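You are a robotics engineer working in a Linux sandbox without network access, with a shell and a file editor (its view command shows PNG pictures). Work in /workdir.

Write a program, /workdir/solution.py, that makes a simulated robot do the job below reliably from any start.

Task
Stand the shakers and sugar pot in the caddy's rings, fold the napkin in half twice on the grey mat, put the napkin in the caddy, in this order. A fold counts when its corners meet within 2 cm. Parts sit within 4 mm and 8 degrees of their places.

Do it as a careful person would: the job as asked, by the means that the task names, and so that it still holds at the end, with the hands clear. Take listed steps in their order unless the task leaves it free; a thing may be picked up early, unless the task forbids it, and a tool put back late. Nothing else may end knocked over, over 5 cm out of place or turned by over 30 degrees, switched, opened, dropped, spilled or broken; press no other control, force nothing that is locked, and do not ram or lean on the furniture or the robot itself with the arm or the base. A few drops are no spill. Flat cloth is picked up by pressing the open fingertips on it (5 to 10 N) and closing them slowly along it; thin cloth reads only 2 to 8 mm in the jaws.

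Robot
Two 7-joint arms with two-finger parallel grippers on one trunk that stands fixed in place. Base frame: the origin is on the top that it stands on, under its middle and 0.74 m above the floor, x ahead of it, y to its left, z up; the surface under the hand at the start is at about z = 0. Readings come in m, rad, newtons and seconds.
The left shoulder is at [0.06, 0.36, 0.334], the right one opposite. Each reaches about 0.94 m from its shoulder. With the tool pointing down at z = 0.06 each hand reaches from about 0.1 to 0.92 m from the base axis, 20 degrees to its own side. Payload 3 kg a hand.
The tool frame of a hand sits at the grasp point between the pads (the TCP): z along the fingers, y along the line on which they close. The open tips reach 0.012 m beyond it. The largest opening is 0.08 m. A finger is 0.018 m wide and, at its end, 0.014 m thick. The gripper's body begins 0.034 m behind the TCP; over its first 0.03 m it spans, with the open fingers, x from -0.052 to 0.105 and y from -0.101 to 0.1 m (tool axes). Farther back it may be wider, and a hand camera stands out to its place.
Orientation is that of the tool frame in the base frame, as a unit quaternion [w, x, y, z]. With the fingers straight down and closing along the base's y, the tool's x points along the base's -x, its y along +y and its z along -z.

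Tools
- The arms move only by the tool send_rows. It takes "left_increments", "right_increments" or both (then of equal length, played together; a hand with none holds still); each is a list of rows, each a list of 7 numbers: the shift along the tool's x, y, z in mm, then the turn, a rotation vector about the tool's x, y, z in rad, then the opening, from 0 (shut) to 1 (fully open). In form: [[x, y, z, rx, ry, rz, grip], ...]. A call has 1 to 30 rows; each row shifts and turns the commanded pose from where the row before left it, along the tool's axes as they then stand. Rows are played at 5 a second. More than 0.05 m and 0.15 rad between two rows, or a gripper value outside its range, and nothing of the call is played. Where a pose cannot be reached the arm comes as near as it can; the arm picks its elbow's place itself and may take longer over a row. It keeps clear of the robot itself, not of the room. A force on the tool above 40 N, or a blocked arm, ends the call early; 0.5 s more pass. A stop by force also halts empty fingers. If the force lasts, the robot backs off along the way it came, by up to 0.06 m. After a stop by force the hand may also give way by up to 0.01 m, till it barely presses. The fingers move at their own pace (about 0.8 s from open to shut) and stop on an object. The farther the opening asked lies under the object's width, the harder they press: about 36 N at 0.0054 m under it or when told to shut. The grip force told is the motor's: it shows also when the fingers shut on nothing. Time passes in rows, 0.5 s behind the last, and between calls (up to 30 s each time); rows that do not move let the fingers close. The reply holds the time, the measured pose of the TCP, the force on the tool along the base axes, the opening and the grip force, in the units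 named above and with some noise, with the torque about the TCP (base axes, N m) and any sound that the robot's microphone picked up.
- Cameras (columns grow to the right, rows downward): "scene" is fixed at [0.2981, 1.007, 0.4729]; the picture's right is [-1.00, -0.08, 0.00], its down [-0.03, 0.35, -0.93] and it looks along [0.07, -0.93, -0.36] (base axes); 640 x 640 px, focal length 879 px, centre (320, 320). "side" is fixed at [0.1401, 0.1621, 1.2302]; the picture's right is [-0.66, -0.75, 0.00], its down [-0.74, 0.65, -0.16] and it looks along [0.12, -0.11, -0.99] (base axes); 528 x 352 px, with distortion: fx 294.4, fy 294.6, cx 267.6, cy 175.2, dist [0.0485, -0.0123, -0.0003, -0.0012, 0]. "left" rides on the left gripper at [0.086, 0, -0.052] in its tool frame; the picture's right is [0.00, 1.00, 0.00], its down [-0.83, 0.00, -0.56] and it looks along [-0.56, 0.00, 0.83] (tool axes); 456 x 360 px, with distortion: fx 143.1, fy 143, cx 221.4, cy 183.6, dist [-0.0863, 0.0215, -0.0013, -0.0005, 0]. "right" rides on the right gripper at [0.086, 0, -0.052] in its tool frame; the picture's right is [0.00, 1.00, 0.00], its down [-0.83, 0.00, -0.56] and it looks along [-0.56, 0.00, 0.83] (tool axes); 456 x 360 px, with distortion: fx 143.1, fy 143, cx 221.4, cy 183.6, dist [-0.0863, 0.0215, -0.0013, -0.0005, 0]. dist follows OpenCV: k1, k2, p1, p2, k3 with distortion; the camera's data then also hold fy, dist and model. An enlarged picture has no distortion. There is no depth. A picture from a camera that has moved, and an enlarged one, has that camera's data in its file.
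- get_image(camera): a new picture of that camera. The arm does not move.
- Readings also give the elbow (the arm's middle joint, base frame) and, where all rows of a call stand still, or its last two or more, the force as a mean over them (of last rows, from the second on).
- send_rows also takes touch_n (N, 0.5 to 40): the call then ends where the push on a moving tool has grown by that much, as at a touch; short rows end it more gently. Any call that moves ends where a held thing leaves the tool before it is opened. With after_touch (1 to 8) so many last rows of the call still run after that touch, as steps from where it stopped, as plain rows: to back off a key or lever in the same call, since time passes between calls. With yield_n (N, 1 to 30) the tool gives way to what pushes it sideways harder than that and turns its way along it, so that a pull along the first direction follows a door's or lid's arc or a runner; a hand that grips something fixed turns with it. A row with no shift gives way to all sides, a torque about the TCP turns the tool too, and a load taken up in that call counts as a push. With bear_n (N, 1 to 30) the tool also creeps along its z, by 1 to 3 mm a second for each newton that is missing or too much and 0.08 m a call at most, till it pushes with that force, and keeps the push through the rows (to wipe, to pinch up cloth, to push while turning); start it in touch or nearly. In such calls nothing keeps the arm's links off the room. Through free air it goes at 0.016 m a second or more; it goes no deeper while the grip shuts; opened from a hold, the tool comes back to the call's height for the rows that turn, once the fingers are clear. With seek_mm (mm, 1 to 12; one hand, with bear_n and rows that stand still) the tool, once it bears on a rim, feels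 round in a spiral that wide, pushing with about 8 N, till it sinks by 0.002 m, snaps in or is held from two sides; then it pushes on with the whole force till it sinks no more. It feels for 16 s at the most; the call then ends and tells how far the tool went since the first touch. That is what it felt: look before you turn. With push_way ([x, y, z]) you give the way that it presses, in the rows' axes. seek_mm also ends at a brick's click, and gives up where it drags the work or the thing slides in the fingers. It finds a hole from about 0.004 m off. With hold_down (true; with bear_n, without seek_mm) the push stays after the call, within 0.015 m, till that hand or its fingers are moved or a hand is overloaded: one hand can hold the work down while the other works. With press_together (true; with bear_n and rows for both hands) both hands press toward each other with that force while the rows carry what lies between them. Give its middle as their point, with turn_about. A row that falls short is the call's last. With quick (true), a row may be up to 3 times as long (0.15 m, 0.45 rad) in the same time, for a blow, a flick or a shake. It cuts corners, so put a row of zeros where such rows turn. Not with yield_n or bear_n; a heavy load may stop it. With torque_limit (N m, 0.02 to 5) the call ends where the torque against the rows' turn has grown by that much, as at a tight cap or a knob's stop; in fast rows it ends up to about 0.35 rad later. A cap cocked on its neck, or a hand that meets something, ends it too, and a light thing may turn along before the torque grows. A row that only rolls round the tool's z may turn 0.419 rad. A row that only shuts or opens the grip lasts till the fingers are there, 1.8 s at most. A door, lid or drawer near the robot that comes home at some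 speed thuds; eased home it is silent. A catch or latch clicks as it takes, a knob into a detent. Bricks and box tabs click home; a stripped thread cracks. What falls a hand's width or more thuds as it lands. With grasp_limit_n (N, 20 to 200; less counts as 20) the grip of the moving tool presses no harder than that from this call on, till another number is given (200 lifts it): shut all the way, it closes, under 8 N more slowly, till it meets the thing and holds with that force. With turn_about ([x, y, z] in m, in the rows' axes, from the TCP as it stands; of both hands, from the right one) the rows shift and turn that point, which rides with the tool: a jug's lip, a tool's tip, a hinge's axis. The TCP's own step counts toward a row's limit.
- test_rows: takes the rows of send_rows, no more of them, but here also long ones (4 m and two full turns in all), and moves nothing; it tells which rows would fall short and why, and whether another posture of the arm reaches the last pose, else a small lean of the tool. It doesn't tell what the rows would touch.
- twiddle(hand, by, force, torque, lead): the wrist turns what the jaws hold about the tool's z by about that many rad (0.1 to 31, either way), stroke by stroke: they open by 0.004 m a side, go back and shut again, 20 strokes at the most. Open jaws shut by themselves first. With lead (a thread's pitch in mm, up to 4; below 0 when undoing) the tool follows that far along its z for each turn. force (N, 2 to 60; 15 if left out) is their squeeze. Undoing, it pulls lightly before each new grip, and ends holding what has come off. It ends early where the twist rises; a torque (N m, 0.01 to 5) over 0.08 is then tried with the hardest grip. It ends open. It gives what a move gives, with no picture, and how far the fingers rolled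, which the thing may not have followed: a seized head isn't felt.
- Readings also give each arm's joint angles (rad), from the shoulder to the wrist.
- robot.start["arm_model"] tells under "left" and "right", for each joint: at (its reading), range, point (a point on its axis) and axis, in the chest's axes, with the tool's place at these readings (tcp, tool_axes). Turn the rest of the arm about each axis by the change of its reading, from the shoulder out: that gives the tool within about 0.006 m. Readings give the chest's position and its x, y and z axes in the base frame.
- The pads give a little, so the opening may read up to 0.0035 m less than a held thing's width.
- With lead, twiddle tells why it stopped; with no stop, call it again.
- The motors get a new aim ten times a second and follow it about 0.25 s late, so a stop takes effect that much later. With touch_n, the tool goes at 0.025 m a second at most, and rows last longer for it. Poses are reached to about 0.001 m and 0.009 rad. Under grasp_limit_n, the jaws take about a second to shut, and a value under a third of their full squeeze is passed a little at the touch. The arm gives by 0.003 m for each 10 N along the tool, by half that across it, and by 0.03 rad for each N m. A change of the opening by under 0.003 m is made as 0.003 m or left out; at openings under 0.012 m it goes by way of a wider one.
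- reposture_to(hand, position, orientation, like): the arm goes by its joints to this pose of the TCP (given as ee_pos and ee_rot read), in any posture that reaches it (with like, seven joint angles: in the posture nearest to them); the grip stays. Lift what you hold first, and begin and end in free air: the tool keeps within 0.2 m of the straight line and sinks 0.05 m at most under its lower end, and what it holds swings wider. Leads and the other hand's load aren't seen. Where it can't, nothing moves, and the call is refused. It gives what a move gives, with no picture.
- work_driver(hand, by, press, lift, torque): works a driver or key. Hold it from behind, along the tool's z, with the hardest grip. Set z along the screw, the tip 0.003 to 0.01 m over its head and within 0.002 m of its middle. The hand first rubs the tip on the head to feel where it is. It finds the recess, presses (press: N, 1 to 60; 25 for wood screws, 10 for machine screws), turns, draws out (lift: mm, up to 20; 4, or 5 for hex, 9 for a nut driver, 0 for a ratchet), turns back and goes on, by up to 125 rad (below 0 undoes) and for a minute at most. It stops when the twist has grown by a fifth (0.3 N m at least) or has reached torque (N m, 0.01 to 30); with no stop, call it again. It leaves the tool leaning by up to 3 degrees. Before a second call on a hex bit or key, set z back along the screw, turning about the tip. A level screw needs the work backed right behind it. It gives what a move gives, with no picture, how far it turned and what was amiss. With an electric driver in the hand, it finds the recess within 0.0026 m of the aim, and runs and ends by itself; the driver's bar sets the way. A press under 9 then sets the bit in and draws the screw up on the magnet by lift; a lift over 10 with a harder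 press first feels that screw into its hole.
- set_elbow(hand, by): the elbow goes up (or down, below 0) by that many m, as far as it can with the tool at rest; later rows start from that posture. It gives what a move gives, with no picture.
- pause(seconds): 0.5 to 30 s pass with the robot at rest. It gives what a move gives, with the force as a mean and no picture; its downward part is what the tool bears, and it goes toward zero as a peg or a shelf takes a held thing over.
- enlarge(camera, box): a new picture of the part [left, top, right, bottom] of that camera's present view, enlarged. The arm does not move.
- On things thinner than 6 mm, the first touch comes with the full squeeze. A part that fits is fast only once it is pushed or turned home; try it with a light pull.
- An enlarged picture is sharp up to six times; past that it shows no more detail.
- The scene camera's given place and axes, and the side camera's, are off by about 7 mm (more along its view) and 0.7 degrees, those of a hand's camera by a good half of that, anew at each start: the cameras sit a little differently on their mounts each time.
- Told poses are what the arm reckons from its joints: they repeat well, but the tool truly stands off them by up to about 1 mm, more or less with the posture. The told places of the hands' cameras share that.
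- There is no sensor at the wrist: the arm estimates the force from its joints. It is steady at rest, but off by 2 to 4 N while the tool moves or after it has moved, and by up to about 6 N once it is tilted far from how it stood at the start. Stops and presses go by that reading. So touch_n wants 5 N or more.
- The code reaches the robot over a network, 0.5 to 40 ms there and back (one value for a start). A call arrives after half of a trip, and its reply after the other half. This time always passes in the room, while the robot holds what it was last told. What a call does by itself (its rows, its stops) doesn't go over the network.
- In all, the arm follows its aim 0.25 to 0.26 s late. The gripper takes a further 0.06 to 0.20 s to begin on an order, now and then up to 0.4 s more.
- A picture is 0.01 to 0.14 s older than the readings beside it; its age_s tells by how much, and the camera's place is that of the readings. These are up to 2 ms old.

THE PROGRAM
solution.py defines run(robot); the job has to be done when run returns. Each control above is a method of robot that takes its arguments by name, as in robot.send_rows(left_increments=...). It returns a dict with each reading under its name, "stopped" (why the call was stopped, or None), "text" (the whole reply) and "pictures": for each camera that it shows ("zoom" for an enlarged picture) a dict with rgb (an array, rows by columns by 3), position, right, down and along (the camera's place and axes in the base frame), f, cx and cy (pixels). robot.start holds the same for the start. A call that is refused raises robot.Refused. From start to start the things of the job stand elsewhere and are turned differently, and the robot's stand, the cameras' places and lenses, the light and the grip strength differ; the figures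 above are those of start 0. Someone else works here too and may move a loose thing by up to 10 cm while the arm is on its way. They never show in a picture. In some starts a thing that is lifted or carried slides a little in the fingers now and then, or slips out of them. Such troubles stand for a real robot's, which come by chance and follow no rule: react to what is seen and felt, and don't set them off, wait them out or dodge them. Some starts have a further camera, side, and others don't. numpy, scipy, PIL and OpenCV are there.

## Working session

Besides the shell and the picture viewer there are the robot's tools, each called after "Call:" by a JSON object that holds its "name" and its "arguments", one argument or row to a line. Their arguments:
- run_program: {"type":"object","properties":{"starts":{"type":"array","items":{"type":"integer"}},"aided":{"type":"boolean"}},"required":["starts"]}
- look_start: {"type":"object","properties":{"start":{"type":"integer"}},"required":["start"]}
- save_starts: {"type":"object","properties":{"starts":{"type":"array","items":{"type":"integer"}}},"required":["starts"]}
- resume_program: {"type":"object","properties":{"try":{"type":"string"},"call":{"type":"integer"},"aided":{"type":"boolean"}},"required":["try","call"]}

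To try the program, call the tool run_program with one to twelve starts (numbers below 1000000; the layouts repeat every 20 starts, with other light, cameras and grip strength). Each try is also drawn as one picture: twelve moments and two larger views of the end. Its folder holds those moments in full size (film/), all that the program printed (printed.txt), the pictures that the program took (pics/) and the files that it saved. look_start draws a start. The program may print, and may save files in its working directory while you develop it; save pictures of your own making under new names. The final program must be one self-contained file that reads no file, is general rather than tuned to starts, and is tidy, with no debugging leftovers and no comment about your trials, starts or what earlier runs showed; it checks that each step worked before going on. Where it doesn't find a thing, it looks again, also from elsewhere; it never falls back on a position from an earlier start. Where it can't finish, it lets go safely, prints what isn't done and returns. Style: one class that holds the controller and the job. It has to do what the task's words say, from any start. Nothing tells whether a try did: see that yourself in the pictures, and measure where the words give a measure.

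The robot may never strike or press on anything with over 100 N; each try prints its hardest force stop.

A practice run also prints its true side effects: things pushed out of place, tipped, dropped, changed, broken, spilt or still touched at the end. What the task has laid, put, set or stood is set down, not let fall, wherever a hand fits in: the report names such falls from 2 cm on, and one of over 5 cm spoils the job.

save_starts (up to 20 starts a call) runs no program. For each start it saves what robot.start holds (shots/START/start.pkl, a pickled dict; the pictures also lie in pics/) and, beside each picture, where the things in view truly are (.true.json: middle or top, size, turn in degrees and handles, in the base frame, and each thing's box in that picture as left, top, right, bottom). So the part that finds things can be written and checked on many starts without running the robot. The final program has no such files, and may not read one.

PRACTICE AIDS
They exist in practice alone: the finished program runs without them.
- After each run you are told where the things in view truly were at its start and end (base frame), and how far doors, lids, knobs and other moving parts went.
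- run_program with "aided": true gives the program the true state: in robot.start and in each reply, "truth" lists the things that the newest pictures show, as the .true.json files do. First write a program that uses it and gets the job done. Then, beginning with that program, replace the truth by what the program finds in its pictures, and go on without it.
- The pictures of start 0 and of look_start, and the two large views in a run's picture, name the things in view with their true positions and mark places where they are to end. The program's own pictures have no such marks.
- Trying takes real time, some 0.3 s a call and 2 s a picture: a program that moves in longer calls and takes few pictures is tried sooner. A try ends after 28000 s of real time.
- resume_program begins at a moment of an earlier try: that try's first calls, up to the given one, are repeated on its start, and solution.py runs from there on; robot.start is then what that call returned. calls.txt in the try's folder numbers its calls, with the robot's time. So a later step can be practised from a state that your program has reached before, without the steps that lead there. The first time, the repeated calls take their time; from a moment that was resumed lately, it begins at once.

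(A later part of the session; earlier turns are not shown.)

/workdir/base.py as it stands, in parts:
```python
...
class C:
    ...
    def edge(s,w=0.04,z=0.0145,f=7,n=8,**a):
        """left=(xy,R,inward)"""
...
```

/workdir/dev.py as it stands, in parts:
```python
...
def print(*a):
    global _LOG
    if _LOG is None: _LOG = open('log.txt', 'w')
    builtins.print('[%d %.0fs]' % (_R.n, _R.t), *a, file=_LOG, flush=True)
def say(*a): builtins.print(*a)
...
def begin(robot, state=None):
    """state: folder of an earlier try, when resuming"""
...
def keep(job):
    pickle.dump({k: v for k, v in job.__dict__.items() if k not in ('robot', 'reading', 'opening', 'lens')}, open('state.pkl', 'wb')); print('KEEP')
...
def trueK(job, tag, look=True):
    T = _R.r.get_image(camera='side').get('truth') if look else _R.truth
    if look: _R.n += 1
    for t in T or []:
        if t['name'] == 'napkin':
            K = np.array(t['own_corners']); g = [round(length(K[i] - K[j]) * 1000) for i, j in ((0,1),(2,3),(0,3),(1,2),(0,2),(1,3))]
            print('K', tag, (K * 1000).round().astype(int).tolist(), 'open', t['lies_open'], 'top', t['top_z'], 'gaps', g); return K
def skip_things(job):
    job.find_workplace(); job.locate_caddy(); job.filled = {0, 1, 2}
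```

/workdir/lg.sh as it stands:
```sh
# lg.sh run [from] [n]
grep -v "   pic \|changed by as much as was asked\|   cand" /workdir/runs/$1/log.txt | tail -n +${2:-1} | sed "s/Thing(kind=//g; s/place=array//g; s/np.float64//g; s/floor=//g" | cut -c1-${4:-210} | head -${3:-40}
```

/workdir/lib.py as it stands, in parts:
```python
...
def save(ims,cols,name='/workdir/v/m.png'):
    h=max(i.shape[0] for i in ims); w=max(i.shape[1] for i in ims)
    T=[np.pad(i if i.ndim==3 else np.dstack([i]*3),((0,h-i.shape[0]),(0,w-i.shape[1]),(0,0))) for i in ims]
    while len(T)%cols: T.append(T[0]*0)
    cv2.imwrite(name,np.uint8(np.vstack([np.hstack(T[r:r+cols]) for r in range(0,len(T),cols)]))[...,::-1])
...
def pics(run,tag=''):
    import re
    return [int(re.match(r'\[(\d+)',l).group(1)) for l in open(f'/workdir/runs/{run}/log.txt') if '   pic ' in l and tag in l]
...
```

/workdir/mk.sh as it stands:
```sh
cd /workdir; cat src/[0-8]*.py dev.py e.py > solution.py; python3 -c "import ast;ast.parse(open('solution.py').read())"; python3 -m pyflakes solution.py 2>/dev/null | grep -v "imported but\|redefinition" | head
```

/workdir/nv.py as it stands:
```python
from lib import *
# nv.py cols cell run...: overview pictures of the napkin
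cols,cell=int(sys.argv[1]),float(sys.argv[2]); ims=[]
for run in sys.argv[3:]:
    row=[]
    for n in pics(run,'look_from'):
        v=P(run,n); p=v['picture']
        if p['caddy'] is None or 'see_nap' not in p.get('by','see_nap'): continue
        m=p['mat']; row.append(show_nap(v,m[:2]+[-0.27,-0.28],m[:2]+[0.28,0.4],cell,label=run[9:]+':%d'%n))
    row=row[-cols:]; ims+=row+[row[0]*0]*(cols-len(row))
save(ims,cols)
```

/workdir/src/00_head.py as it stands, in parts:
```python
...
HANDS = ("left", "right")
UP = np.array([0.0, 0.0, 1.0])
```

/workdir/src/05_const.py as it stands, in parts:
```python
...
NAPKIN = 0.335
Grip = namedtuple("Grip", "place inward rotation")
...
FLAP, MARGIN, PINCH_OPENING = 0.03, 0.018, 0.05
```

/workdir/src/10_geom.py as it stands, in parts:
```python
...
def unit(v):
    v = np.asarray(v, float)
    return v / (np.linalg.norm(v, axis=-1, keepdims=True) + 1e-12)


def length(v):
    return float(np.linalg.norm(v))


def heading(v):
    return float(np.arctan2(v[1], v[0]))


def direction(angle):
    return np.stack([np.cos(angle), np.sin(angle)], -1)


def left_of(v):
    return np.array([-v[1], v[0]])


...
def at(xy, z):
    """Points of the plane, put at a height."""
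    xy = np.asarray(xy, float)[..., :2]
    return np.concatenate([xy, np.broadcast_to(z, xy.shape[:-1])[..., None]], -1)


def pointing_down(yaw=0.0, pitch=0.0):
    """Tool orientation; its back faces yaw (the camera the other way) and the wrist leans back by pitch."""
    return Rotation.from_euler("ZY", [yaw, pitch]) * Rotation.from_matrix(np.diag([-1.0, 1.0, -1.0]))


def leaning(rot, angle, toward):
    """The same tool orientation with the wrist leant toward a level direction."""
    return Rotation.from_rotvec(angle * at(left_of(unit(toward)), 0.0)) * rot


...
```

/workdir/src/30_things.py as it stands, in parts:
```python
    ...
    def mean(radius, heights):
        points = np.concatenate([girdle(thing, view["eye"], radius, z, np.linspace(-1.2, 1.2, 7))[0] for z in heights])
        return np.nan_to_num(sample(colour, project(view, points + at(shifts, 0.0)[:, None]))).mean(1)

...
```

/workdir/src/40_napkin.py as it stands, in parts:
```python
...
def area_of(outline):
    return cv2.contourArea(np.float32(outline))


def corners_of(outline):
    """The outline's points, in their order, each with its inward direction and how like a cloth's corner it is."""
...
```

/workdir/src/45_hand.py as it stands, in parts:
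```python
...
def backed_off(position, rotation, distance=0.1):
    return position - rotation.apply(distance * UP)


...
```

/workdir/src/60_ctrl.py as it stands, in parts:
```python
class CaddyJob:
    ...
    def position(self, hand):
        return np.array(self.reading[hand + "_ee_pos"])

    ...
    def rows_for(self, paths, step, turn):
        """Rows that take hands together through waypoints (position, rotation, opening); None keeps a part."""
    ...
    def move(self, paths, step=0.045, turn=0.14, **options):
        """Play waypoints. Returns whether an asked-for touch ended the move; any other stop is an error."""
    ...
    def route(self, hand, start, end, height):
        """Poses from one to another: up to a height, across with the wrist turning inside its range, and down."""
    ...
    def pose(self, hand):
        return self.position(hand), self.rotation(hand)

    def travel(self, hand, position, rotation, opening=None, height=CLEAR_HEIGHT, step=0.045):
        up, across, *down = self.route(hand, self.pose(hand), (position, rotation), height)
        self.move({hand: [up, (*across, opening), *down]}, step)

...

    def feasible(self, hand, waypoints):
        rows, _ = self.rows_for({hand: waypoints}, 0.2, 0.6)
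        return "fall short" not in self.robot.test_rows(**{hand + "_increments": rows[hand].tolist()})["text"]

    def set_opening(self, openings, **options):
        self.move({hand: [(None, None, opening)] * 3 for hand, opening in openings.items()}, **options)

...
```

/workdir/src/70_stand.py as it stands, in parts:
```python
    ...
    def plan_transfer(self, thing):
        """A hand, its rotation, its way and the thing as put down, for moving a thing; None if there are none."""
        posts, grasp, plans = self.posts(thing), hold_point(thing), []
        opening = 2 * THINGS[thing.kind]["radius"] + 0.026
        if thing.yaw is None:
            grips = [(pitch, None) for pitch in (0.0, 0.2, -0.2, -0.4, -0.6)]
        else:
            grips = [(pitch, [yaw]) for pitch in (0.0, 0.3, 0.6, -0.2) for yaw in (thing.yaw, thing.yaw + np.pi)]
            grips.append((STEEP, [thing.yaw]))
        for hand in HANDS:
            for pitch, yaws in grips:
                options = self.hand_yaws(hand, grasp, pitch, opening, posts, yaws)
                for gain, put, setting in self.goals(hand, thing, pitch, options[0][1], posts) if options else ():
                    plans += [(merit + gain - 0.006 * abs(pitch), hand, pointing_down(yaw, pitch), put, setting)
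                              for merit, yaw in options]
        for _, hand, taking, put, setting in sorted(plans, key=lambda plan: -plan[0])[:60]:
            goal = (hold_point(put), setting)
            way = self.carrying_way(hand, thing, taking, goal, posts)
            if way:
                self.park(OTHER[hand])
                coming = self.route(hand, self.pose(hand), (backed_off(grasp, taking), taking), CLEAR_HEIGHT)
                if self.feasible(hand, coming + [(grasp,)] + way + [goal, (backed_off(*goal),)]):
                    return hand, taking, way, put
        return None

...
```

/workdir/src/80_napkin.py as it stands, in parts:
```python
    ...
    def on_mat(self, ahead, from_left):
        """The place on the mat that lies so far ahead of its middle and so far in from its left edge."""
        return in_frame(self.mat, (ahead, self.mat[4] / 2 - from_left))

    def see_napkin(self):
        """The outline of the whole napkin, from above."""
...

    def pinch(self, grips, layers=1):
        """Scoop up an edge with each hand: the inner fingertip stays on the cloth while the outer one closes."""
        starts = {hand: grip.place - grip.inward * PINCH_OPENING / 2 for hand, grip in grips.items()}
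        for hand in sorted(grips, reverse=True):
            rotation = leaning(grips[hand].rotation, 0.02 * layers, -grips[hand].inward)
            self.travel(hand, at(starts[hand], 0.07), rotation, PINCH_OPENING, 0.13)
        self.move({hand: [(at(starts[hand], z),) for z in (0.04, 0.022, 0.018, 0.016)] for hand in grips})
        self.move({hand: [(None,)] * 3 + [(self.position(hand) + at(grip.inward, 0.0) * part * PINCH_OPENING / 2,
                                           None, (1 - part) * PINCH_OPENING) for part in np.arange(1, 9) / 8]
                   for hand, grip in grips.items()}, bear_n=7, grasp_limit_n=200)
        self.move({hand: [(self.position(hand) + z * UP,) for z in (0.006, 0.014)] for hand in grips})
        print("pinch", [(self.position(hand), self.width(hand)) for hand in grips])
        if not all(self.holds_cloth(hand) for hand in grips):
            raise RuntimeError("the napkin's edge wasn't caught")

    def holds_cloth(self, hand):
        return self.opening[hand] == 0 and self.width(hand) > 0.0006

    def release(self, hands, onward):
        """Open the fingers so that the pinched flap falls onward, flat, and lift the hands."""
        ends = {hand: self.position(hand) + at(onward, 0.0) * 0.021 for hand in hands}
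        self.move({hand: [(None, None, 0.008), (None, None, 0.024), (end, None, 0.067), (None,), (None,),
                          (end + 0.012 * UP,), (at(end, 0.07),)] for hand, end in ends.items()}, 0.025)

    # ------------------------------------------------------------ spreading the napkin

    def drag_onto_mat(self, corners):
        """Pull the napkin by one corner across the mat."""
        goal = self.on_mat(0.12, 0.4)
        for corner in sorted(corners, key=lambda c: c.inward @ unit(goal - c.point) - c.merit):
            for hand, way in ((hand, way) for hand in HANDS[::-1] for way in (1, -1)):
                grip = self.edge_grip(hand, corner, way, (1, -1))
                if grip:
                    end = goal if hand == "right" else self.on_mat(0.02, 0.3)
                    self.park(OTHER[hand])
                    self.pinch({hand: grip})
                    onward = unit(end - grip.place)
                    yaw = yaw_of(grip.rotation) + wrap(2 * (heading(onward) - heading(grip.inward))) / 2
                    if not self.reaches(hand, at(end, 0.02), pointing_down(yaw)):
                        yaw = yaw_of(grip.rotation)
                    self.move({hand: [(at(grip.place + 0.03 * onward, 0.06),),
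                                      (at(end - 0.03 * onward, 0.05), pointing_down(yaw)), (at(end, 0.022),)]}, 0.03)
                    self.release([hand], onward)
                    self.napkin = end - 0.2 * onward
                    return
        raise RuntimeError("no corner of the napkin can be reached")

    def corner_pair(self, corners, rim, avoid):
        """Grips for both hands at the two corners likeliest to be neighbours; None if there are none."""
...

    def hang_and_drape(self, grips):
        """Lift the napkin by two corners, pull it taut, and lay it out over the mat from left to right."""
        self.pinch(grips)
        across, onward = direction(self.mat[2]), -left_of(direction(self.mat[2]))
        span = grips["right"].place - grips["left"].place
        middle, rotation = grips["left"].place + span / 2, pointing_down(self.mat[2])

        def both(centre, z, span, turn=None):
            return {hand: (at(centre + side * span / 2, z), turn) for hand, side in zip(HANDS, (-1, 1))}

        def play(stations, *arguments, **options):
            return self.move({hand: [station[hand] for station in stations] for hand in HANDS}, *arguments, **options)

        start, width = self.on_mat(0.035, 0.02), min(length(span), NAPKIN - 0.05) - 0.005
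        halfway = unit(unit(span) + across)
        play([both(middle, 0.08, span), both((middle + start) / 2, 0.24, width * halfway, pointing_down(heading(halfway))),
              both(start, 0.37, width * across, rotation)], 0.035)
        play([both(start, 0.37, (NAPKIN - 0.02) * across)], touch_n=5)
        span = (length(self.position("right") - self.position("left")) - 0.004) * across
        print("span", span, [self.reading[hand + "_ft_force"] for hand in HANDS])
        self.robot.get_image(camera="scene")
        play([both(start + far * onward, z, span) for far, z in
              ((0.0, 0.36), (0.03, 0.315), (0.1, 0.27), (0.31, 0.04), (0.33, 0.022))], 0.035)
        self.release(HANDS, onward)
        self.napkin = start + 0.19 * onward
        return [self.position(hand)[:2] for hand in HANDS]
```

```bash
cd /workdir && python3 - <<'EOF'
s=open('src/60_ctrl.py').read()
old=s[s.index('    def feasible(self'):s.index('    def set_opening')]
new='''    def feasible(self, paths):
        rows, _ = self.rows_for(paths, 0.2, 0.6)
        reply = self.robot.test_rows(**{hand + "_increments": rows[hand].tolist() for hand in paths})
        return "fall short" not in reply["text"]

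'''
open('src/60_ctrl.py','w').write(s.replace(old,new))
s=open('src/70_stand.py').read()
s=s.replace("self.feasible(hand, coming + [(grasp,)] + way + [goal, (backed_off(*goal),)])","self.feasible({hand: coming + [(grasp,)] + way + [goal, (backed_off(*goal),)]})")
open('src/70_stand.py','w').write(s)
s=open('src/05_const.py').read()
s+='''# The tool's height with its fingertips on the bare mat, and what each layer of cloth adds.
TIP_HEIGHT, LAYER = 0.012, 0.002
'''
open('src/05_const.py','w').write(s)
s=open('src/40_napkin.py').read()
s+='''

def quadrangle(outline):
    """The four best corners of an outline: near right, far right, far left, near left. None if it has fewer."""
    points = np.array([corner.point for corner in sorted(corners_of(outline), key=lambda corner: -corner.merit)[:4]])
    if len(points) < 4:
        return None
    return points[np.argsort([heading(point - points.mean(0)) for point in points])]


def sides_of(points):
    return np.linalg.norm(np.roll(points, -1, 0) - points, axis=1)


def edge_grips(ends, side, pitches, flap=FLAP):
    """Grips for both hands at the ends of an edge, flap to its left (side 1) or right (-1).

    On a short edge the hands stand back to back.
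    """
    along = unit(ends[1] - ends[0])
    inward, backs = side * left_of(along), (1, 1 if length(ends[1] - ends[0]) > 0.25 else -1)
    return {hand: Grip(end + way * MARGIN * along + flap * inward, inward, pointing_down(heading(back * along), pitch))
            for hand, end, way, back, pitch in zip(HANDS, ends, (1, -1), backs, pitches)}
'''
open('src/40_napkin.py','w').write(s)

s=open('src/80_napkin.py').read()
a=s.index('    def pinch(self'); b=s.index('    def holds_cloth')
s=s[:a]+'''    def pinch(self, grips, layers=1):
        """Scoop up an edge with each hand: the inner fingertip stays on the cloth while the outer one closes."""
        starts = {hand: grip.place - grip.inward * PINCH_OPENING / 2 for hand, grip in grips.items()}
        rotations = {hand: leaning(grip.rotation, 0.02 * layers, -grip.inward) for hand, grip in grips.items()}
        if len(grips) == 2:
            self.travel("right", at(starts["right"], 0.2), rotations["right"], PINCH_OPENING)
            self.travel("left", at(starts["left"] + [0.0, 0.04], 0.1), rotations["left"], PINCH_OPENING, 0.13)
        else:
            for hand in grips:
                self.travel(hand, at(starts[hand], 0.07), rotations[hand], PINCH_OPENING, 0.13)
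        low = TIP_HEIGHT + LAYER * layers
        self.move({hand: [(at(starts[hand], low + z),) for z in (0.04, 0.02, 0.008, 0.004, 0.002)] for hand in grips})
        self.move({hand: [(None,)] * 3 + [(self.position(hand) + at(grip.inward, 0.0) * part * PINCH_OPENING / 2,
                                           None, (1 - part) * PINCH_OPENING) for part in np.arange(1, 9) / 8]
                   for hand, grip in grips.items()}, bear_n=7, grasp_limit_n=200)
        self.move({hand: [(self.position(hand) + z * UP,) for z in (0.006, 0.014)] for hand in grips})
        print("pinch", [(self.position(hand), self.width(hand)) for hand in grips])
        if not all(self.holds_cloth(hand) for hand in grips):
            raise RuntimeError("the napkin's edge wasn't caught")

'''+s[b:]
a=s.index('    def release(self'); b=s.index('    # ------------------------------------------------------------ spreading')
s=s[:a]+'''    def release(self, hands, onward, floor):
        """Open the fingers, and with the rear one stroke the pinched flap onward, flat on what lies floor high."""
        def ahead(hand, far, z):
            return at(self.position(hand)[:2] + far * onward, TIP_HEIGHT + floor + z)

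        self.move({hand: [(None, None, 0.008), (None, None, 0.024), (ahead(hand, 0.02, 0.005), None, 0.06), (None,), (None,)]
                   + [(ahead(hand, 0.02 + 0.024 * part, 0.002), None, 0.06 - 0.046 * part) for part in np.arange(1, 7) / 6]
                   + [(None,), (ahead(hand, 0.044, 0.012),), (ahead(hand, 0.044, 0.04),)] for hand in hands}, 0.03)

    def leave_napkin(self):
        """Lift the hands from the cloth; the left one backs out from under the right arm as it rises."""
        self.move({hand: [(at(self.position(hand)[:2] + [0.0, aside], z),)]
                   for hand, aside, z in (("left", 0.12, 0.15), ("right", 0.0, 0.2))})

'''+s[b:]
s=s.replace("self.release([hand], onward)","self.release([hand], onward, LAYER)")
a=s.index('    def hang_and_drape')
s=s[:a]+'''    def hang_and_drape(self, grips):
        """Lift the napkin by two corners, pull it taut, and lay it out over the mat from left to right."""
        self.pinch(grips)
        across, onward = direction(self.mat[2]), -left_of(direction(self.mat[2]))
        span = grips["right"].place - grips["left"].place
        middle, rotation = grips["left"].place + span / 2, pointing_down(self.mat[2])

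        def both(centre, z, span, turn=None):
            return {hand: (at(centre + side * span / 2, z), turn) for hand, side in zip(HANDS, (-1, 1))}

        def play(stations, *arguments, **options):
            return self.move({hand: [station[hand] for station in stations] for hand in HANDS}, *arguments, **options)

        start, width = self.on_mat(0.05, 0.0), min(length(span), NAPKIN - 0.05) - 0.005
        aside = middle - onward * max(0.0, (grips["left"].place - start) @ onward - 0.07)
        halfway = unit(unit(span) + across)
        play([both(middle, 0.05, span), both(aside, 0.18, span),
              both((aside + start) / 2, 0.28, width * halfway, pointing_down(heading(halfway))),
              both(start, 0.37, width * across, rotation)], 0.035)
        play([both(start, 0.37, (NAPKIN - 0.02) * across)], touch_n=5)
        span = (length(self.position("right") - self.position("left")) - 0.004) * across
        print("span", span, [self.reading[hand + "_ft_force"] for hand in HANDS])
        self.robot.get_image(camera="scene")
        play([both(start + far * onward, z, span) for far, z in
              ((0.0, 0.35), (0.03, 0.315), (0.1, 0.27), (0.3, 0.045), (0.315, 0.028), (0.335, 0.02))], 0.035)
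        self.release(HANDS, onward, LAYER)
        self.napkin = start + 0.2 * onward
        places = [self.position(hand)[:2] for hand in HANDS]
        self.leave_napkin()
        return places

    # ------------------------------------------------------------ folding

    def fold(self, edge, target, side, layers, pitches):
        """Take an edge by its two ends over onto the ends of the target edge."""
        grips = edge_grips(edge, side, pitches)
        ends = edge_grips(target, side, pitches, -FLAP - 0.004)
        self.pinch(grips, layers)
        trueK(self, "held")
        floor = 2 * layers * LAYER
        arc = ((0.02, 0.03), (0.35, 0.115), (0.65, 0.115), (0.95, 0.04), (1.0, TIP_HEIGHT + floor + 0.005))
        self.move({hand: [(at(grips[hand].place + part * (ends[hand].place - grips[hand].place), z),
                           (grips if part < 0.5 else ends)[hand].rotation) for part, z in arc] for hand in HANDS}, 0.015)
        trueK(self, "laid")
        self.release(HANDS, ends["left"].inward, floor)
        self.leave_napkin()
'''
open('src/80_napkin.py','w').write(s)
EOF
cat > e.py <<'EOF'
@guarded
def run(robot):
    job=begin(robot); skip_things(job); avoid=[]
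    for k in range(5):
        o=job.see_napkin(); trueK(job,k,False); C=corners_of(o); Q=quadrangle(o); A=area_of(o)/NAPKIN**2
        print('Q',None if Q is None else ((Q*1000).round().astype(int).tolist(),(sides_of(Q)*1000).round()),round(A,3))
        if k>1 and Q is not None and A>0.92 and sides_of(Q).min()>0.3: break
        g=job.corner_pair(C,len(o),avoid) if k else None
        if g: avoid=job.hang_and_drape(g)
        else: job.drag_onto_mat(C)
    keep(job)
    job.fold(Q[[0,1]],Q[[3,2]],1,1,(0,0)); job.napkin=job.napkin+[0,0.06]
    o=job.see_napkin(); K=trueK(job,'fold1',False); Q=quadrangle(o); print('Q',(Q*1000).round().astype(int).tolist())
    job.fold(Q[[2,1]],Q[[3,0]],-1,2,(-0.1,-0.1))
    o=job.see_napkin(); K=trueK(job,'fold2',False); Q=quadrangle(o); print('Q',(Q*1000).round().astype(int).tolist())
    keep(job)
EOF
sh mk.sh
```

```text
(no output)
```

Call:
{"name": "run_program", "arguments": {
  "starts": [1,5,13,2],
  "aided": true
}}

```text
start 1: the program ran to its end; ended at 149 s after 63 calls; force stops 0; side effects: none; picture: runs/028_start1/film.png
truly, at the start (base frame, m): shaker middle [0.232, 0.28, 0.037], turned 112.0 degrees; shaker middle [0.421, 0.312, 0.037], turned 122.0 degrees; sugar pot middle [0.34, 0.346, 0.037], turned 117.0 degrees; napkin middle [0.276, 0.108, 0.014], its own corners [[0.219, 0.187, 0.001], [0.19, 0.031, 0.001], [0.351, 0.022, 0.001], [0.353, 0.205, 0.001]], 30% lying open; grey mat top [0.4, -0.285, 0.0], turned 90.0 degrees; caddy top [0.575, 0.125, 0.005], turned 90.0 degrees; caddy middle [0.544, 0.125, 0.013], turned 90.0 degrees
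truly, at the end (base frame, m): shaker middle [0.232, 0.28, 0.037], turned 112.0 degrees; shaker middle [0.421, 0.312, 0.037], turned 122.0 degrees; sugar pot middle [0.34, 0.346, 0.037], turned 117.0 degrees; napkin middle [0.461, -0.213, 0.001], its own corners [[0.28, -0.378, 0.011], [0.618, -0.38, 0.013], [0.63, -0.053, 0.005], [0.303, -0.053, 0.001]], 98% lying open; grey mat top [0.4, -0.285, 0.0], turned 90.0 degrees; caddy top [0.575, 0.125, 0.005], turned 90.0 degrees; folded purple t-shirt middle [0.541, -0.694, 0.052], turned -90.0 degrees; folded purple t-shirt middle [0.547, -0.7, 0.031], turned -89.0 degrees; folded purple t-shirt middle [0.55, -0.696, 0.01], turned -91.0 degrees; pink t-shirt middle [0.287, -0.716, 0.033], its own corners (two of the hem, then the upper outer ends) [[0.271, -0.763, 0.001], [0.274, -0.698, 0.001], [0.27, -0.63, 0.001], [0.326, -0.78, 0.001]], the middle of its top edge [0.284, -0.672, 0.04], 18% lying open
EXC File "solution.py", line 639, in travel
    self.move({hand: [up, (*across, opening), *down]}, step)
    ~~~~~~~~~^^^^^^^^^^^^^^^^^^^^^^^^^^^^^^^^^^^^^^^^^^^^^^^
  File "solution.py", line 619, in move
    raise RuntimeError("an arm fell short of its aim")
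RuntimeError: an arm fell short of its aim

start 5: the program ran to its end; ended at 151 s after 64 calls; force stops 0; side effects: none; picture: runs/028_start5/film.png
truly, at the start (base frame, m): shaker middle [0.239, 0.242, 0.037], turned 112.0 degrees; shaker middle [0.349, 0.246, 0.037], turned 105.0 degrees; sugar pot middle [0.331, 0.344, 0.037], turned 70.0 degrees; napkin middle [0.276, 0.108, 0.014], its own corners [[0.219, 0.187, 0.001], [0.19, 0.031, 0.001], [0.351, 0.022, 0.001], [0.353, 0.205, 0.001]], 30% lying open; grey mat top [0.4, -0.285, 0.0], turned 90.0 degrees; caddy top [0.575, 0.125, 0.005], turned 90.0 degrees; caddy middle [0.544, 0.125, 0.013], turned 90.0 degrees
truly, at the end (base frame, m): shaker middle [0.239, 0.242, 0.037], turned 112.0 degrees; shaker middle [0.349, 0.246, 0.037], turned 105.0 degrees; sugar pot middle [0.331, 0.344, 0.037], turned 70.0 degrees; napkin middle [0.459, -0.208, 0.001], its own corners [[0.281, -0.377, 0.01], [0.619, -0.376, 0.013], [0.629, -0.048, 0.003], [0.293, -0.049, 0.003]], 99% lying open; grey mat top [0.4, -0.285, 0.0], turned 90.0 degrees; caddy top [0.575, 0.125, 0.005], turned 90.0 degrees; folded purple t-shirt middle [0.541, -0.694, 0.052], turned -90.0 degrees; folded purple t-shirt middle [0.547, -0.7, 0.031], turned -89.0 degrees; folded purple t-shirt middle [0.55, -0.695, 0.01], turned -91.0 degrees; pink t-shirt middle [0.287, -0.716, 0.033], its own corners (two of the hem, then the upper outer ends) [[0.271, -0.763, 0.001], [0.274, -0.698, 0.001], [0.27, -0.63, 0.001], [0.326, -0.78, 0.001]], the middle of its top edge [0.284, -0.672, 0.04], 18% lying open
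EXC File "solution.py", line 639, in travel
    self.move({hand: [up, (*across, opening), *down]}, step)
    ~~~~~~~~~^^^^^^^^^^^^^^^^^^^^^^^^^^^^^^^^^^^^^^^^^^^^^^^
  File "solution.py", line 619, in move
    raise RuntimeError("an arm fell short of its aim")
RuntimeError: an arm fell short of its aim

start 13: the program ran to its end; ended at 79 s after 37 calls; force stops 0; side effects: spring napkin is still touched; picture: runs/028_start13/film.png
truly, at the start (base frame, m): shaker middle [0.132, 0.218, 0.037], turned 95.0 degrees; shaker middle [0.311, 0.205, 0.037], turned 75.0 degrees; sugar pot middle [0.24, 0.234, 0.037], turned 127.0 degrees; napkin middle [0.226, 0.058, 0.014], its own corners [[0.169, 0.137, 0.001], [0.14, -0.019, 0.001], [0.301, -0.028, 0.001], [0.303, 0.155, 0.001]], 30% lying open; grey mat top [0.35, -0.335, 0.0], turned 90.0 degrees; caddy top [0.525, 0.075, 0.005], turned 90.0 degrees; caddy middle [0.494, 0.075, 0.013], turned 90.0 degrees
truly, at the end (base frame, m): shaker middle [0.132, 0.218, 0.037], turned 95.0 degrees; shaker middle [0.311, 0.205, 0.037], turned 75.0 degrees; sugar pot middle [0.24, 0.234, 0.037], turned 127.0 degrees; napkin middle [0.38, -0.071, 0.265], its own corners [[0.184, -0.056, 0.148], [0.513, -0.065, 0.086], [0.554, -0.079, 0.341], [0.251, -0.059, 0.362]], 13% lying open; grey mat top [0.35, -0.335, 0.0], turned 90.0 degrees; caddy top [0.525, 0.075, 0.005], turned 90.0 degrees; caddy middle [0.494, 0.075, 0.013], turned 90.0 degrees
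EXC ations] for hand in HANDS}, *arguments, **options)
           ~~~~~~~~~^^^^^^^^^^^^^^^^^^^^^^^^^^^^^^^^^^^^^^^^^^^^^^^^^^^^^^^^^^^^^^^^^^^^^^^^^^^^^^^^^^^^^^^^^^
  File "solution.py", line 619, in move
    raise RuntimeError("an arm fell short of its aim")
RuntimeError: an arm fell short of its aim

start 2: the program ran to its end; ended at 74 s after 37 calls; force stops 0; side effects: spring napkin is still touched; picture: runs/028_start2/film.png
truly, at the start (base frame, m): shaker middle [0.093, 0.122, 0.037], turned 121.0 degrees; shaker middle [0.362, 0.236, 0.037], turned 91.0 degrees; sugar pot middle [0.284, 0.255, 0.037], turned 125.0 degrees; napkin middle [0.276, 0.108, 0.014], its own corners [[0.219, 0.187, 0.001], [0.19, 0.031, 0.001], [0.351, 0.022, 0.001], [0.353, 0.205, 0.001]], 30% lying open; grey mat top [0.4, -0.285, 0.0], turned 90.0 degrees; caddy top [0.575, 0.125, 0.005], turned 90.0 degrees; caddy middle [0.544, 0.125, 0.013], turned 90.0 degrees
truly, at the end (base frame, m): shaker middle [0.093, 0.122, 0.037], turned 121.0 degrees; shaker middle [0.362, 0.236, 0.037], turned 91.0 degrees; sugar pot middle [0.284, 0.255, 0.037], turned 125.0 degrees; napkin middle [0.437, -0.238, 0.016], its own corners [[0.286, -0.06, 0.005], [0.282, -0.4, 0.001], [0.512, -0.382, 0.001], [0.529, -0.099, 0.099]], 76% lying open; grey mat top [0.4, -0.285, 0.0], turned 90.0 degrees; caddy top [0.575, 0.125, 0.005], turned 90.0 degrees; caddy middle [0.544, 0.125, 0.013], turned 90.0 degrees; folded purple t-shirt middle [0.541, -0.694, 0.052], turned -90.0 degrees; folded purple t-shirt middle [0.547, -0.7, 0.031], turned -89.0 degrees; folded purple t-shirt middle [0.55, -0.695, 0.01], turned -91.0 degrees; pink t-shirt middle [0.287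, -0.716, 0.033], its own corners (two of the hem, then the upper outer ends) [[0.271, -0.763, 0.001], [0.274, -0.698, 0.001], [0.27, -0.63, 0.001], [0.326, -0.78, 0.001]], the middle of its top edge [0.284, -0.672, 0.04], 18% lying open
EXC           ~~~~~~~~~^^^^^^^^^^^^^^^^^^^^^^^^^^^^^^^^^^^^^^^^^^^^^^^^^^^^^^^^^^^^^^^^^^^^^^^^^^^^^^^^^^^^^^^^^^
  File "solution.py", line 617, in move
    raise RuntimeError(stopped)
RuntimeError: stopped in row 4 (right hand): the held thing left the tool; the commanded pose is now the measured one
```

```bash
cd /workdir; for s in 1 13 2; do echo == $s; sh lg.sh 028_start$s 1 24 190 | grep -v "File\|\^\^\|^    \|Traceback"; done; python3 nv.py 4 0.0018 028_start1 028_start5
```

```text
== 1
[23 40s] K 0 [[219, 187, 1], [190, 31, 1], [351, 22, 1], [353, 205, 1]] open 0.3 top 0.043 gaps [159, 183, 135, 161, 211, 238]
[23 40s] Q ([[200, 33], [376, 33], [352, 196], [174, 178]], array([176., 164., 179., 147.])) 0.274
[27 48s] pinch [(array([0.3507, 0.0559, 0.0246]), 0.0031)]
[31 59s] K 1 [[302, -74, 6], [253, -401, 1], [504, -452, 1], [531, -132, 3]] open 0.78 top 0.022 gaps [331, 321, 236, 256, 429, 387]
[31 59s] Q ([[254, -402], [545, -457], [534, -137], [302, -75]], array([296., 319., 240., 330.])) 0.778
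[36 73s] pinch [(array([ 0.5049, -0.1566,  0.0243]), 0.0022), (array([ 0.5168, -0.4365,  0.0239]), 0.0022)]
[38 79s] span [0.3002 0.0002] [[2.9, -2.3, 1.4], [-2.2, -1.4, -0.4]]
[46 102s] K 2 [[249, -160, 1], [591, -148, 1], [618, -366, 1], [290, -327, 2]] open 0.72 top 0.017 gaps [342, 330, 172, 220, 423, 350]
[46 102s] Q ([[294, -411], [616, -400], [590, -149], [251, -163]], array([322., 252., 340., 252.])) 0.712
[51 114s] pinch [(array([ 0.2713, -0.1909,  0.0247]), 0.0019), (array([ 0.5726, -0.1792,  0.0241]), 0.0019)]
[53 119s] span [0.3042 0.0002] [[3.3, -2.0, -0.7], [-3.8, 0.1, 0.1]]
[61 142s] K 3 [[280, -378, 11], [618, -380, 13], [630, -53, 5], [303, -53, 1]] open 0.98 top 0.013 gaps [338, 327, 326, 327, 478, 454]
[61 142s] Q ([[281, -383], [622, -384], [631, -55], [305, -56]], array([341., 329., 325., 328.])) 0.969
[61 142s] KEEP
[63 149s]    >> travel left hand out of reach, approached as far as the arm can: row 23 (row 23: the arm would meet the other arm; short by 0.021 m and 0.017 rad)
== 13
[23 40s] K 0 [[169, 137, 1], [140, -19, 1], [301, -28, 1], [303, 155, 1]] open 0.3 top 0.043 gaps [159, 183, 135, 161, 211, 238]
[23 40s] Q ([[143, -17], [325, -17], [302, 151], [118, 132]], array([182., 170., 185., 151.])) 0.282
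[27 48s] pinch [(array([0.299 , 0.0062, 0.0247]), 0.0031)]
[31 60s] K 1 [[257, -116, 5], [204, -446, 1], [453, -493, 1], [463, -173, 2]] open 0.77 top 0.024 gaps [334, 320, 214, 253, 425, 376]
[31 60s] Q ([[203, -444], [493, -495], [462, -177], [254, -113]], array([294., 319., 218., 335.])) 0.755
[36 74s] pinch [(array([ 0.4369, -0.2   ,  0.0248]), 0.0027), (array([ 0.4638, -0.4748,  0.0251]), 0.002)]
[37 79s]    >> play right hand out of reach, approached as far as the arm can: row 20 (row 20: the arm would meet the other arm; short by 0.015 m and 0.052 rad)
== 2
[23 40s] K 0 [[219, 187, 1], [190, 31, 1], [351, 22, 1], [353, 205, 1]] open 0.3 top 0.043 gaps [159, 183, 135, 161, 211, 238]
[23 40s] Q ([[194, 33], [375, 33], [353, 200], [169, 183]], array([182., 169., 185., 151.])) 0.282
[27 48s] pinch [(array([0.3497, 0.0568, 0.0253]), 0.0081)]
[31 58s] K 1 [[308, -61, 5], [259, -393, 1], [508, -440, 1], [545, -117, 1]] open 0.79 top 0.023 gaps [336, 325, 244, 253, 429, 397]
[31 58s] Q ([[260, -390], [547, -443], [544, -118], [308, -61]], array([292., 325., 244., 333.])) 0.771
[36 72s] pinch [(array([ 0.5205, -0.1421,  0.0231]), 0.0016), (array([ 0.5191, -0.4226,  0.0253]), 0.0089)]
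[37 74s]    >> play stopped in row 4 (right hand): the held thing left the tool; the commanded pose is now the measured one
```

View /workdir/v/m.png

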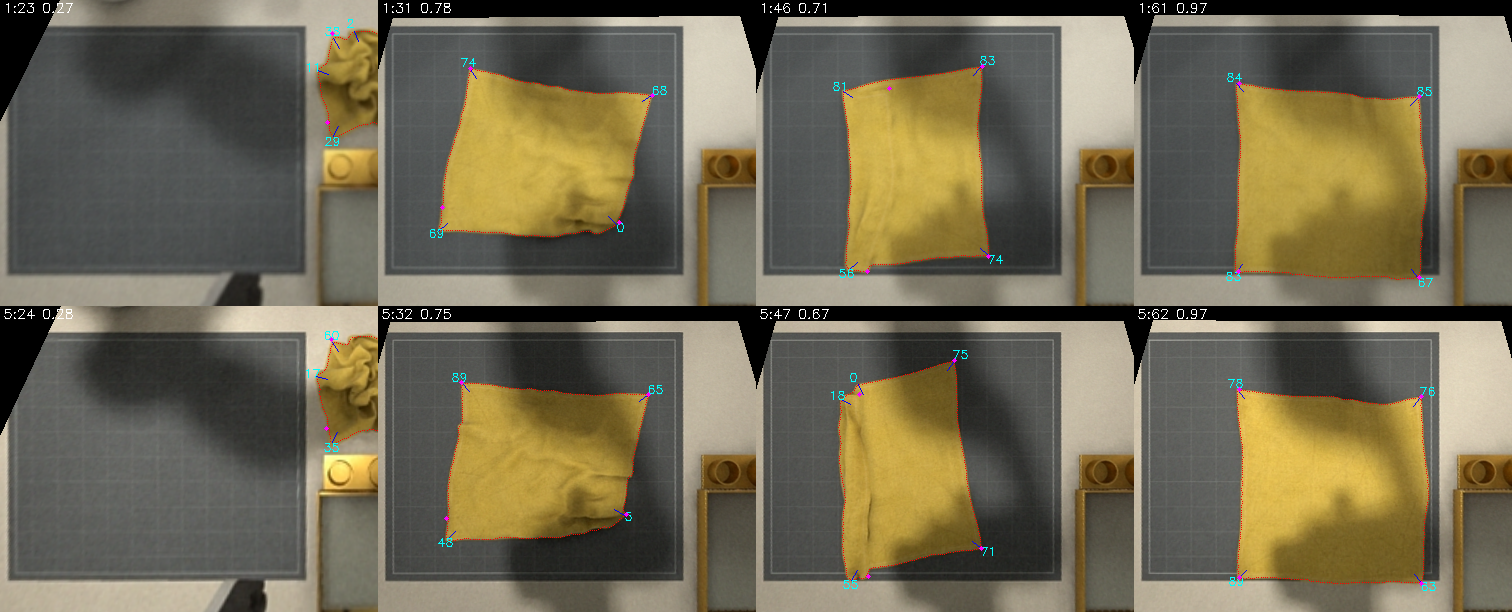

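```bash
cd /workdir && ls runs/028_start1 runs/028_start1/film; cat runs/028_start1/calls.txt | sed -n 36,46p | cut -c1-150; python3 - <<'EOF'
from lib import *
ims=[]
for r in ('028_start1','028_start5'):
    for n in pics(r,'scene'):
        p=pickle.load(open(f'runs/{r}/p{n:03d}.pkl','rb')); ims.append(cv2.resize(p['rgb'][60:520,80:540],(345,345)))
        print([t['own_corners'] for t in p['truth'] if t['name']=='napkin'])
save(ims,4)
EOF
```

```text
runs/028_start1:
calls.txt
film
film.png
log.txt
p003.pkl
p005.pkl
p007.pkl
p009.pkl
p013.pkl
p015.pkl
p018.pkl
p019.pkl
p021.pkl
p023.pkl
p031.pkl
p039.pkl
p046.pkl
p054.pkl
p061.pkl
pics
printed.txt
solution.py
start.pkl
state.pkl

runs/028_start1/film:
00_0s.png
01_12s.png
02_25s.png
03_46s.png
04_59s.png
05_73s.png
06_79s.png
07_90s.png
08_100s.png
09_119s.png
10_134s.png
11_149s.png
36 72.7 s send_rows
37 77.4 s send_rows
38 78.9 s send_rows
39 78.9 s get_image
40 83.9 s send_rows
41 88.0 s send_rows
42 89.8 s send_rows
43 95.0 s send_rows
44 100.0 s reposture_to
45 102.1 s send_rows
46 102.1 s enlarge
[[[0.244, -0.006, 0.135], [0.567, -0.028, 0.103], [0.623, -0.019, 0.345], [0.299, -0.005, 0.294]]]
[[[0.278, -0.015, 0.358], [0.623, -0.015, 0.358], [0.623, -0.024, 0.05], [0.308, -0.032, 0.052]]]
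[[[0.234, 0.004, 0.145], [0.561, -0.026, 0.098], [0.614, -0.006, 0.349], [0.279, -0.004, 0.347]]]
[[[0.277, -0.015, 0.358], [0.621, -0.014, 0.358], [0.62, -0.037, 0.054], [0.295, -0.028, 0.054]]]
```

View /workdir/v/m.png

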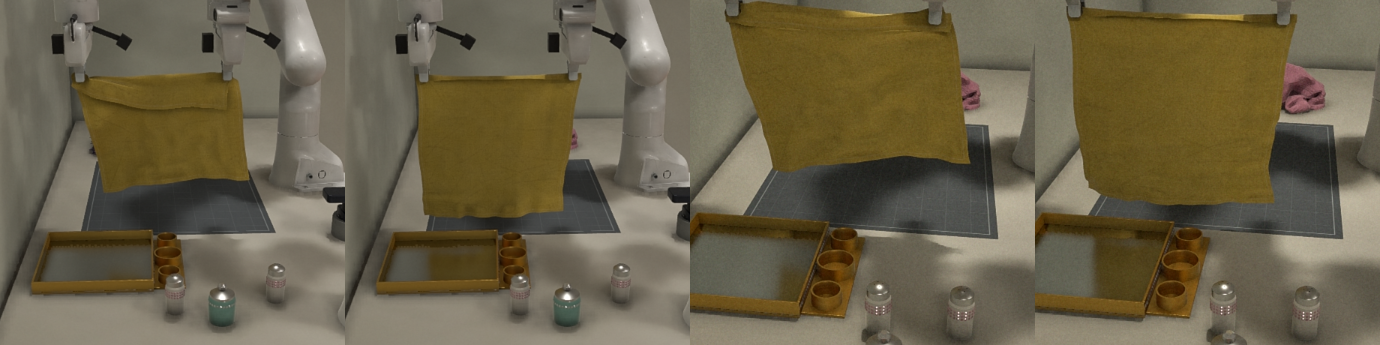

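```bash
cd /workdir && cat > e.py <<'EOF'
import re
@guarded
def run(robot):
    job=begin(robot,'/workdir/runs/028_start1')
    def st(tag): say(tag,*[(h[0],np.round(job.reading[h+'_joint angles'],2),np.round(job.reading[h+'_elbow'],2)) for h in HANDS])
    st('begin')
    job.travel('right',np.array([0.603,-0.379,0.2]),pointing_down(0)); st('R')
    def tst(P):
        rows,_=job.rows_for(P,0.1,0.6); t=robot.test_rows(**{h+'_increments':rows[h].tolist() for h in P})['text']; return t[:150]
    D=pointing_down(0); A=np.array
    say(tst({'left':job.route('left',job.pose('left'),(A([0.299,-0.338,0.1]),D),0.13)}))
    job.travel('left',A([0.33,-0.15,0.1]),D); st('L')
    say(tst({'left':[(A([0.299,-0.338,0.1]),)]}))
    job.move({'left':[(A([0.299,-0.338,0.06]),),(A([0.299,-0.378,0.05]),)]}); st('L2')
    job.move({'right':[(A([0.603,-0.379,0.05]),)]}); st('R2')
    job.robot.get_image(camera='scene'); job.robot.get_image(camera='side')
EOF
sh mk.sh; grep -n "enlarge" runs/028_start1/calls.txt | tail -2
```

```text
46:46 102.1 s enlarge
61:61 141.8 s enlarge
```

Call:
{"name": "resume_program", "arguments": {
  "try": "028_start1",
  "call": 61,
  "aided": true
}}

```text
start 1: the program ran to its end; ended at 153 s after 9 calls; force stops 0; side effects: none; picture: runs/029_start1/film.png
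truly, at the start (base frame, m): shaker middle [0.232, 0.28, 0.037], turned 112.0 degrees; shaker middle [0.421, 0.312, 0.037], turned 122.0 degrees; sugar pot middle [0.34, 0.346, 0.037], turned 117.0 degrees; napkin middle [0.276, 0.108, 0.014], its own corners [[0.219, 0.187, 0.001], [0.19, 0.031, 0.001], [0.351, 0.022, 0.001], [0.353, 0.205, 0.001]], 30% lying open; grey mat top [0.4, -0.285, 0.0], turned 90.0 degrees; caddy top [0.575, 0.125, 0.005], turned 90.0 degrees; caddy middle [0.544, 0.125, 0.013], turned 90.0 degrees
truly, at the end (base frame, m): shaker middle [0.232, 0.28, 0.037], turned 112.0 degrees; shaker middle [0.421, 0.312, 0.037], turned 122.0 degrees; sugar pot middle [0.34, 0.346, 0.037], turned 117.0 degrees; napkin middle [0.461, -0.213, 0.001], its own corners [[0.28, -0.378, 0.011], [0.618, -0.38, 0.013], [0.63, -0.053, 0.005], [0.303, -0.053, 0.001]], 98% lying open; grey mat top [0.4, -0.285, 0.0], turned 90.0 degrees; caddy top [0.575, 0.125, 0.005], turned 90.0 degrees; folded purple t-shirt middle [0.541, -0.694, 0.052], turned -90.0 degrees; folded purple t-shirt middle [0.55, -0.696, 0.01], turned -91.0 degrees; folded purple t-shirt middle [0.547, -0.7, 0.031], turned -89.0 degrees; pink t-shirt middle [0.287, -0.716, 0.033], its own corners (two of the hem, then the upper outer ends) [[0.271, -0.763, 0.001], [0.274, -0.698, 0.001], [0.27, -0.63, 0.001], [0.326, -0.78, 0.001]], the middle of its top edge [0.284, -0.672, 0.04], 18% lying open
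begin ('l', array([-0.58, -0.48, -0.02,  2.64, -0.01,  0.98,  0.  ]), array([-0.  ,  0.32,  0.65])) ('r', array([-0.78, -0.19,  1.02,  2.14,  0.22,  1.4 ,  0.14]), array([ 0.1 , -0.3 ,  0.65]))
R ('l', array([-0.58, -0.48, -0.02,  2.64, -0.01,  0.98,  0.  ]), array([-0.  ,  0.32,  0.65])) ('r', array([-0.86,  0.25,  0.83,  2.22, -0.27,  0.78,  0.15]), array([ 0.19, -0.42,  0.63]))
left hand would fall short: row 11 (row 11: the arm would meet the other arm; short by 0.02 m and 0.017 rad; no clear posture reaches the last pose fr
L ('l', array([ 0.38,  0.58,  0.7 ,  2.09, -0.61,  0.68,  1.49]), array([0.25, 0.23, 0.56])) ('r', array([-0.86,  0.25,  0.83,  2.22, -0.27,  0.77,  0.15]), array([ 0.19, -0.42,  0.63]))
every row is in reach
L2 ('l', array([ 0.95,  1.22,  0.58,  0.98, -0.62,  1.09,  1.48]), array([0.21, 0.07, 0.38])) ('r', array([-0.86,  0.25,  0.83,  2.22, -0.26,  0.77,  0.15]), array([ 0.19, -0.42,  0.63]))
R2 ('l', array([ 0.94,  1.22,  0.57,  0.99, -0.62,  1.09,  1.48]), array([0.21, 0.07, 0.38])) ('r', array([-0.64,  0.59,  0.56,  2.19, -0.64,  0.52,  0.4 ]), array([ 0.27, -0.46,  0.56]))
```

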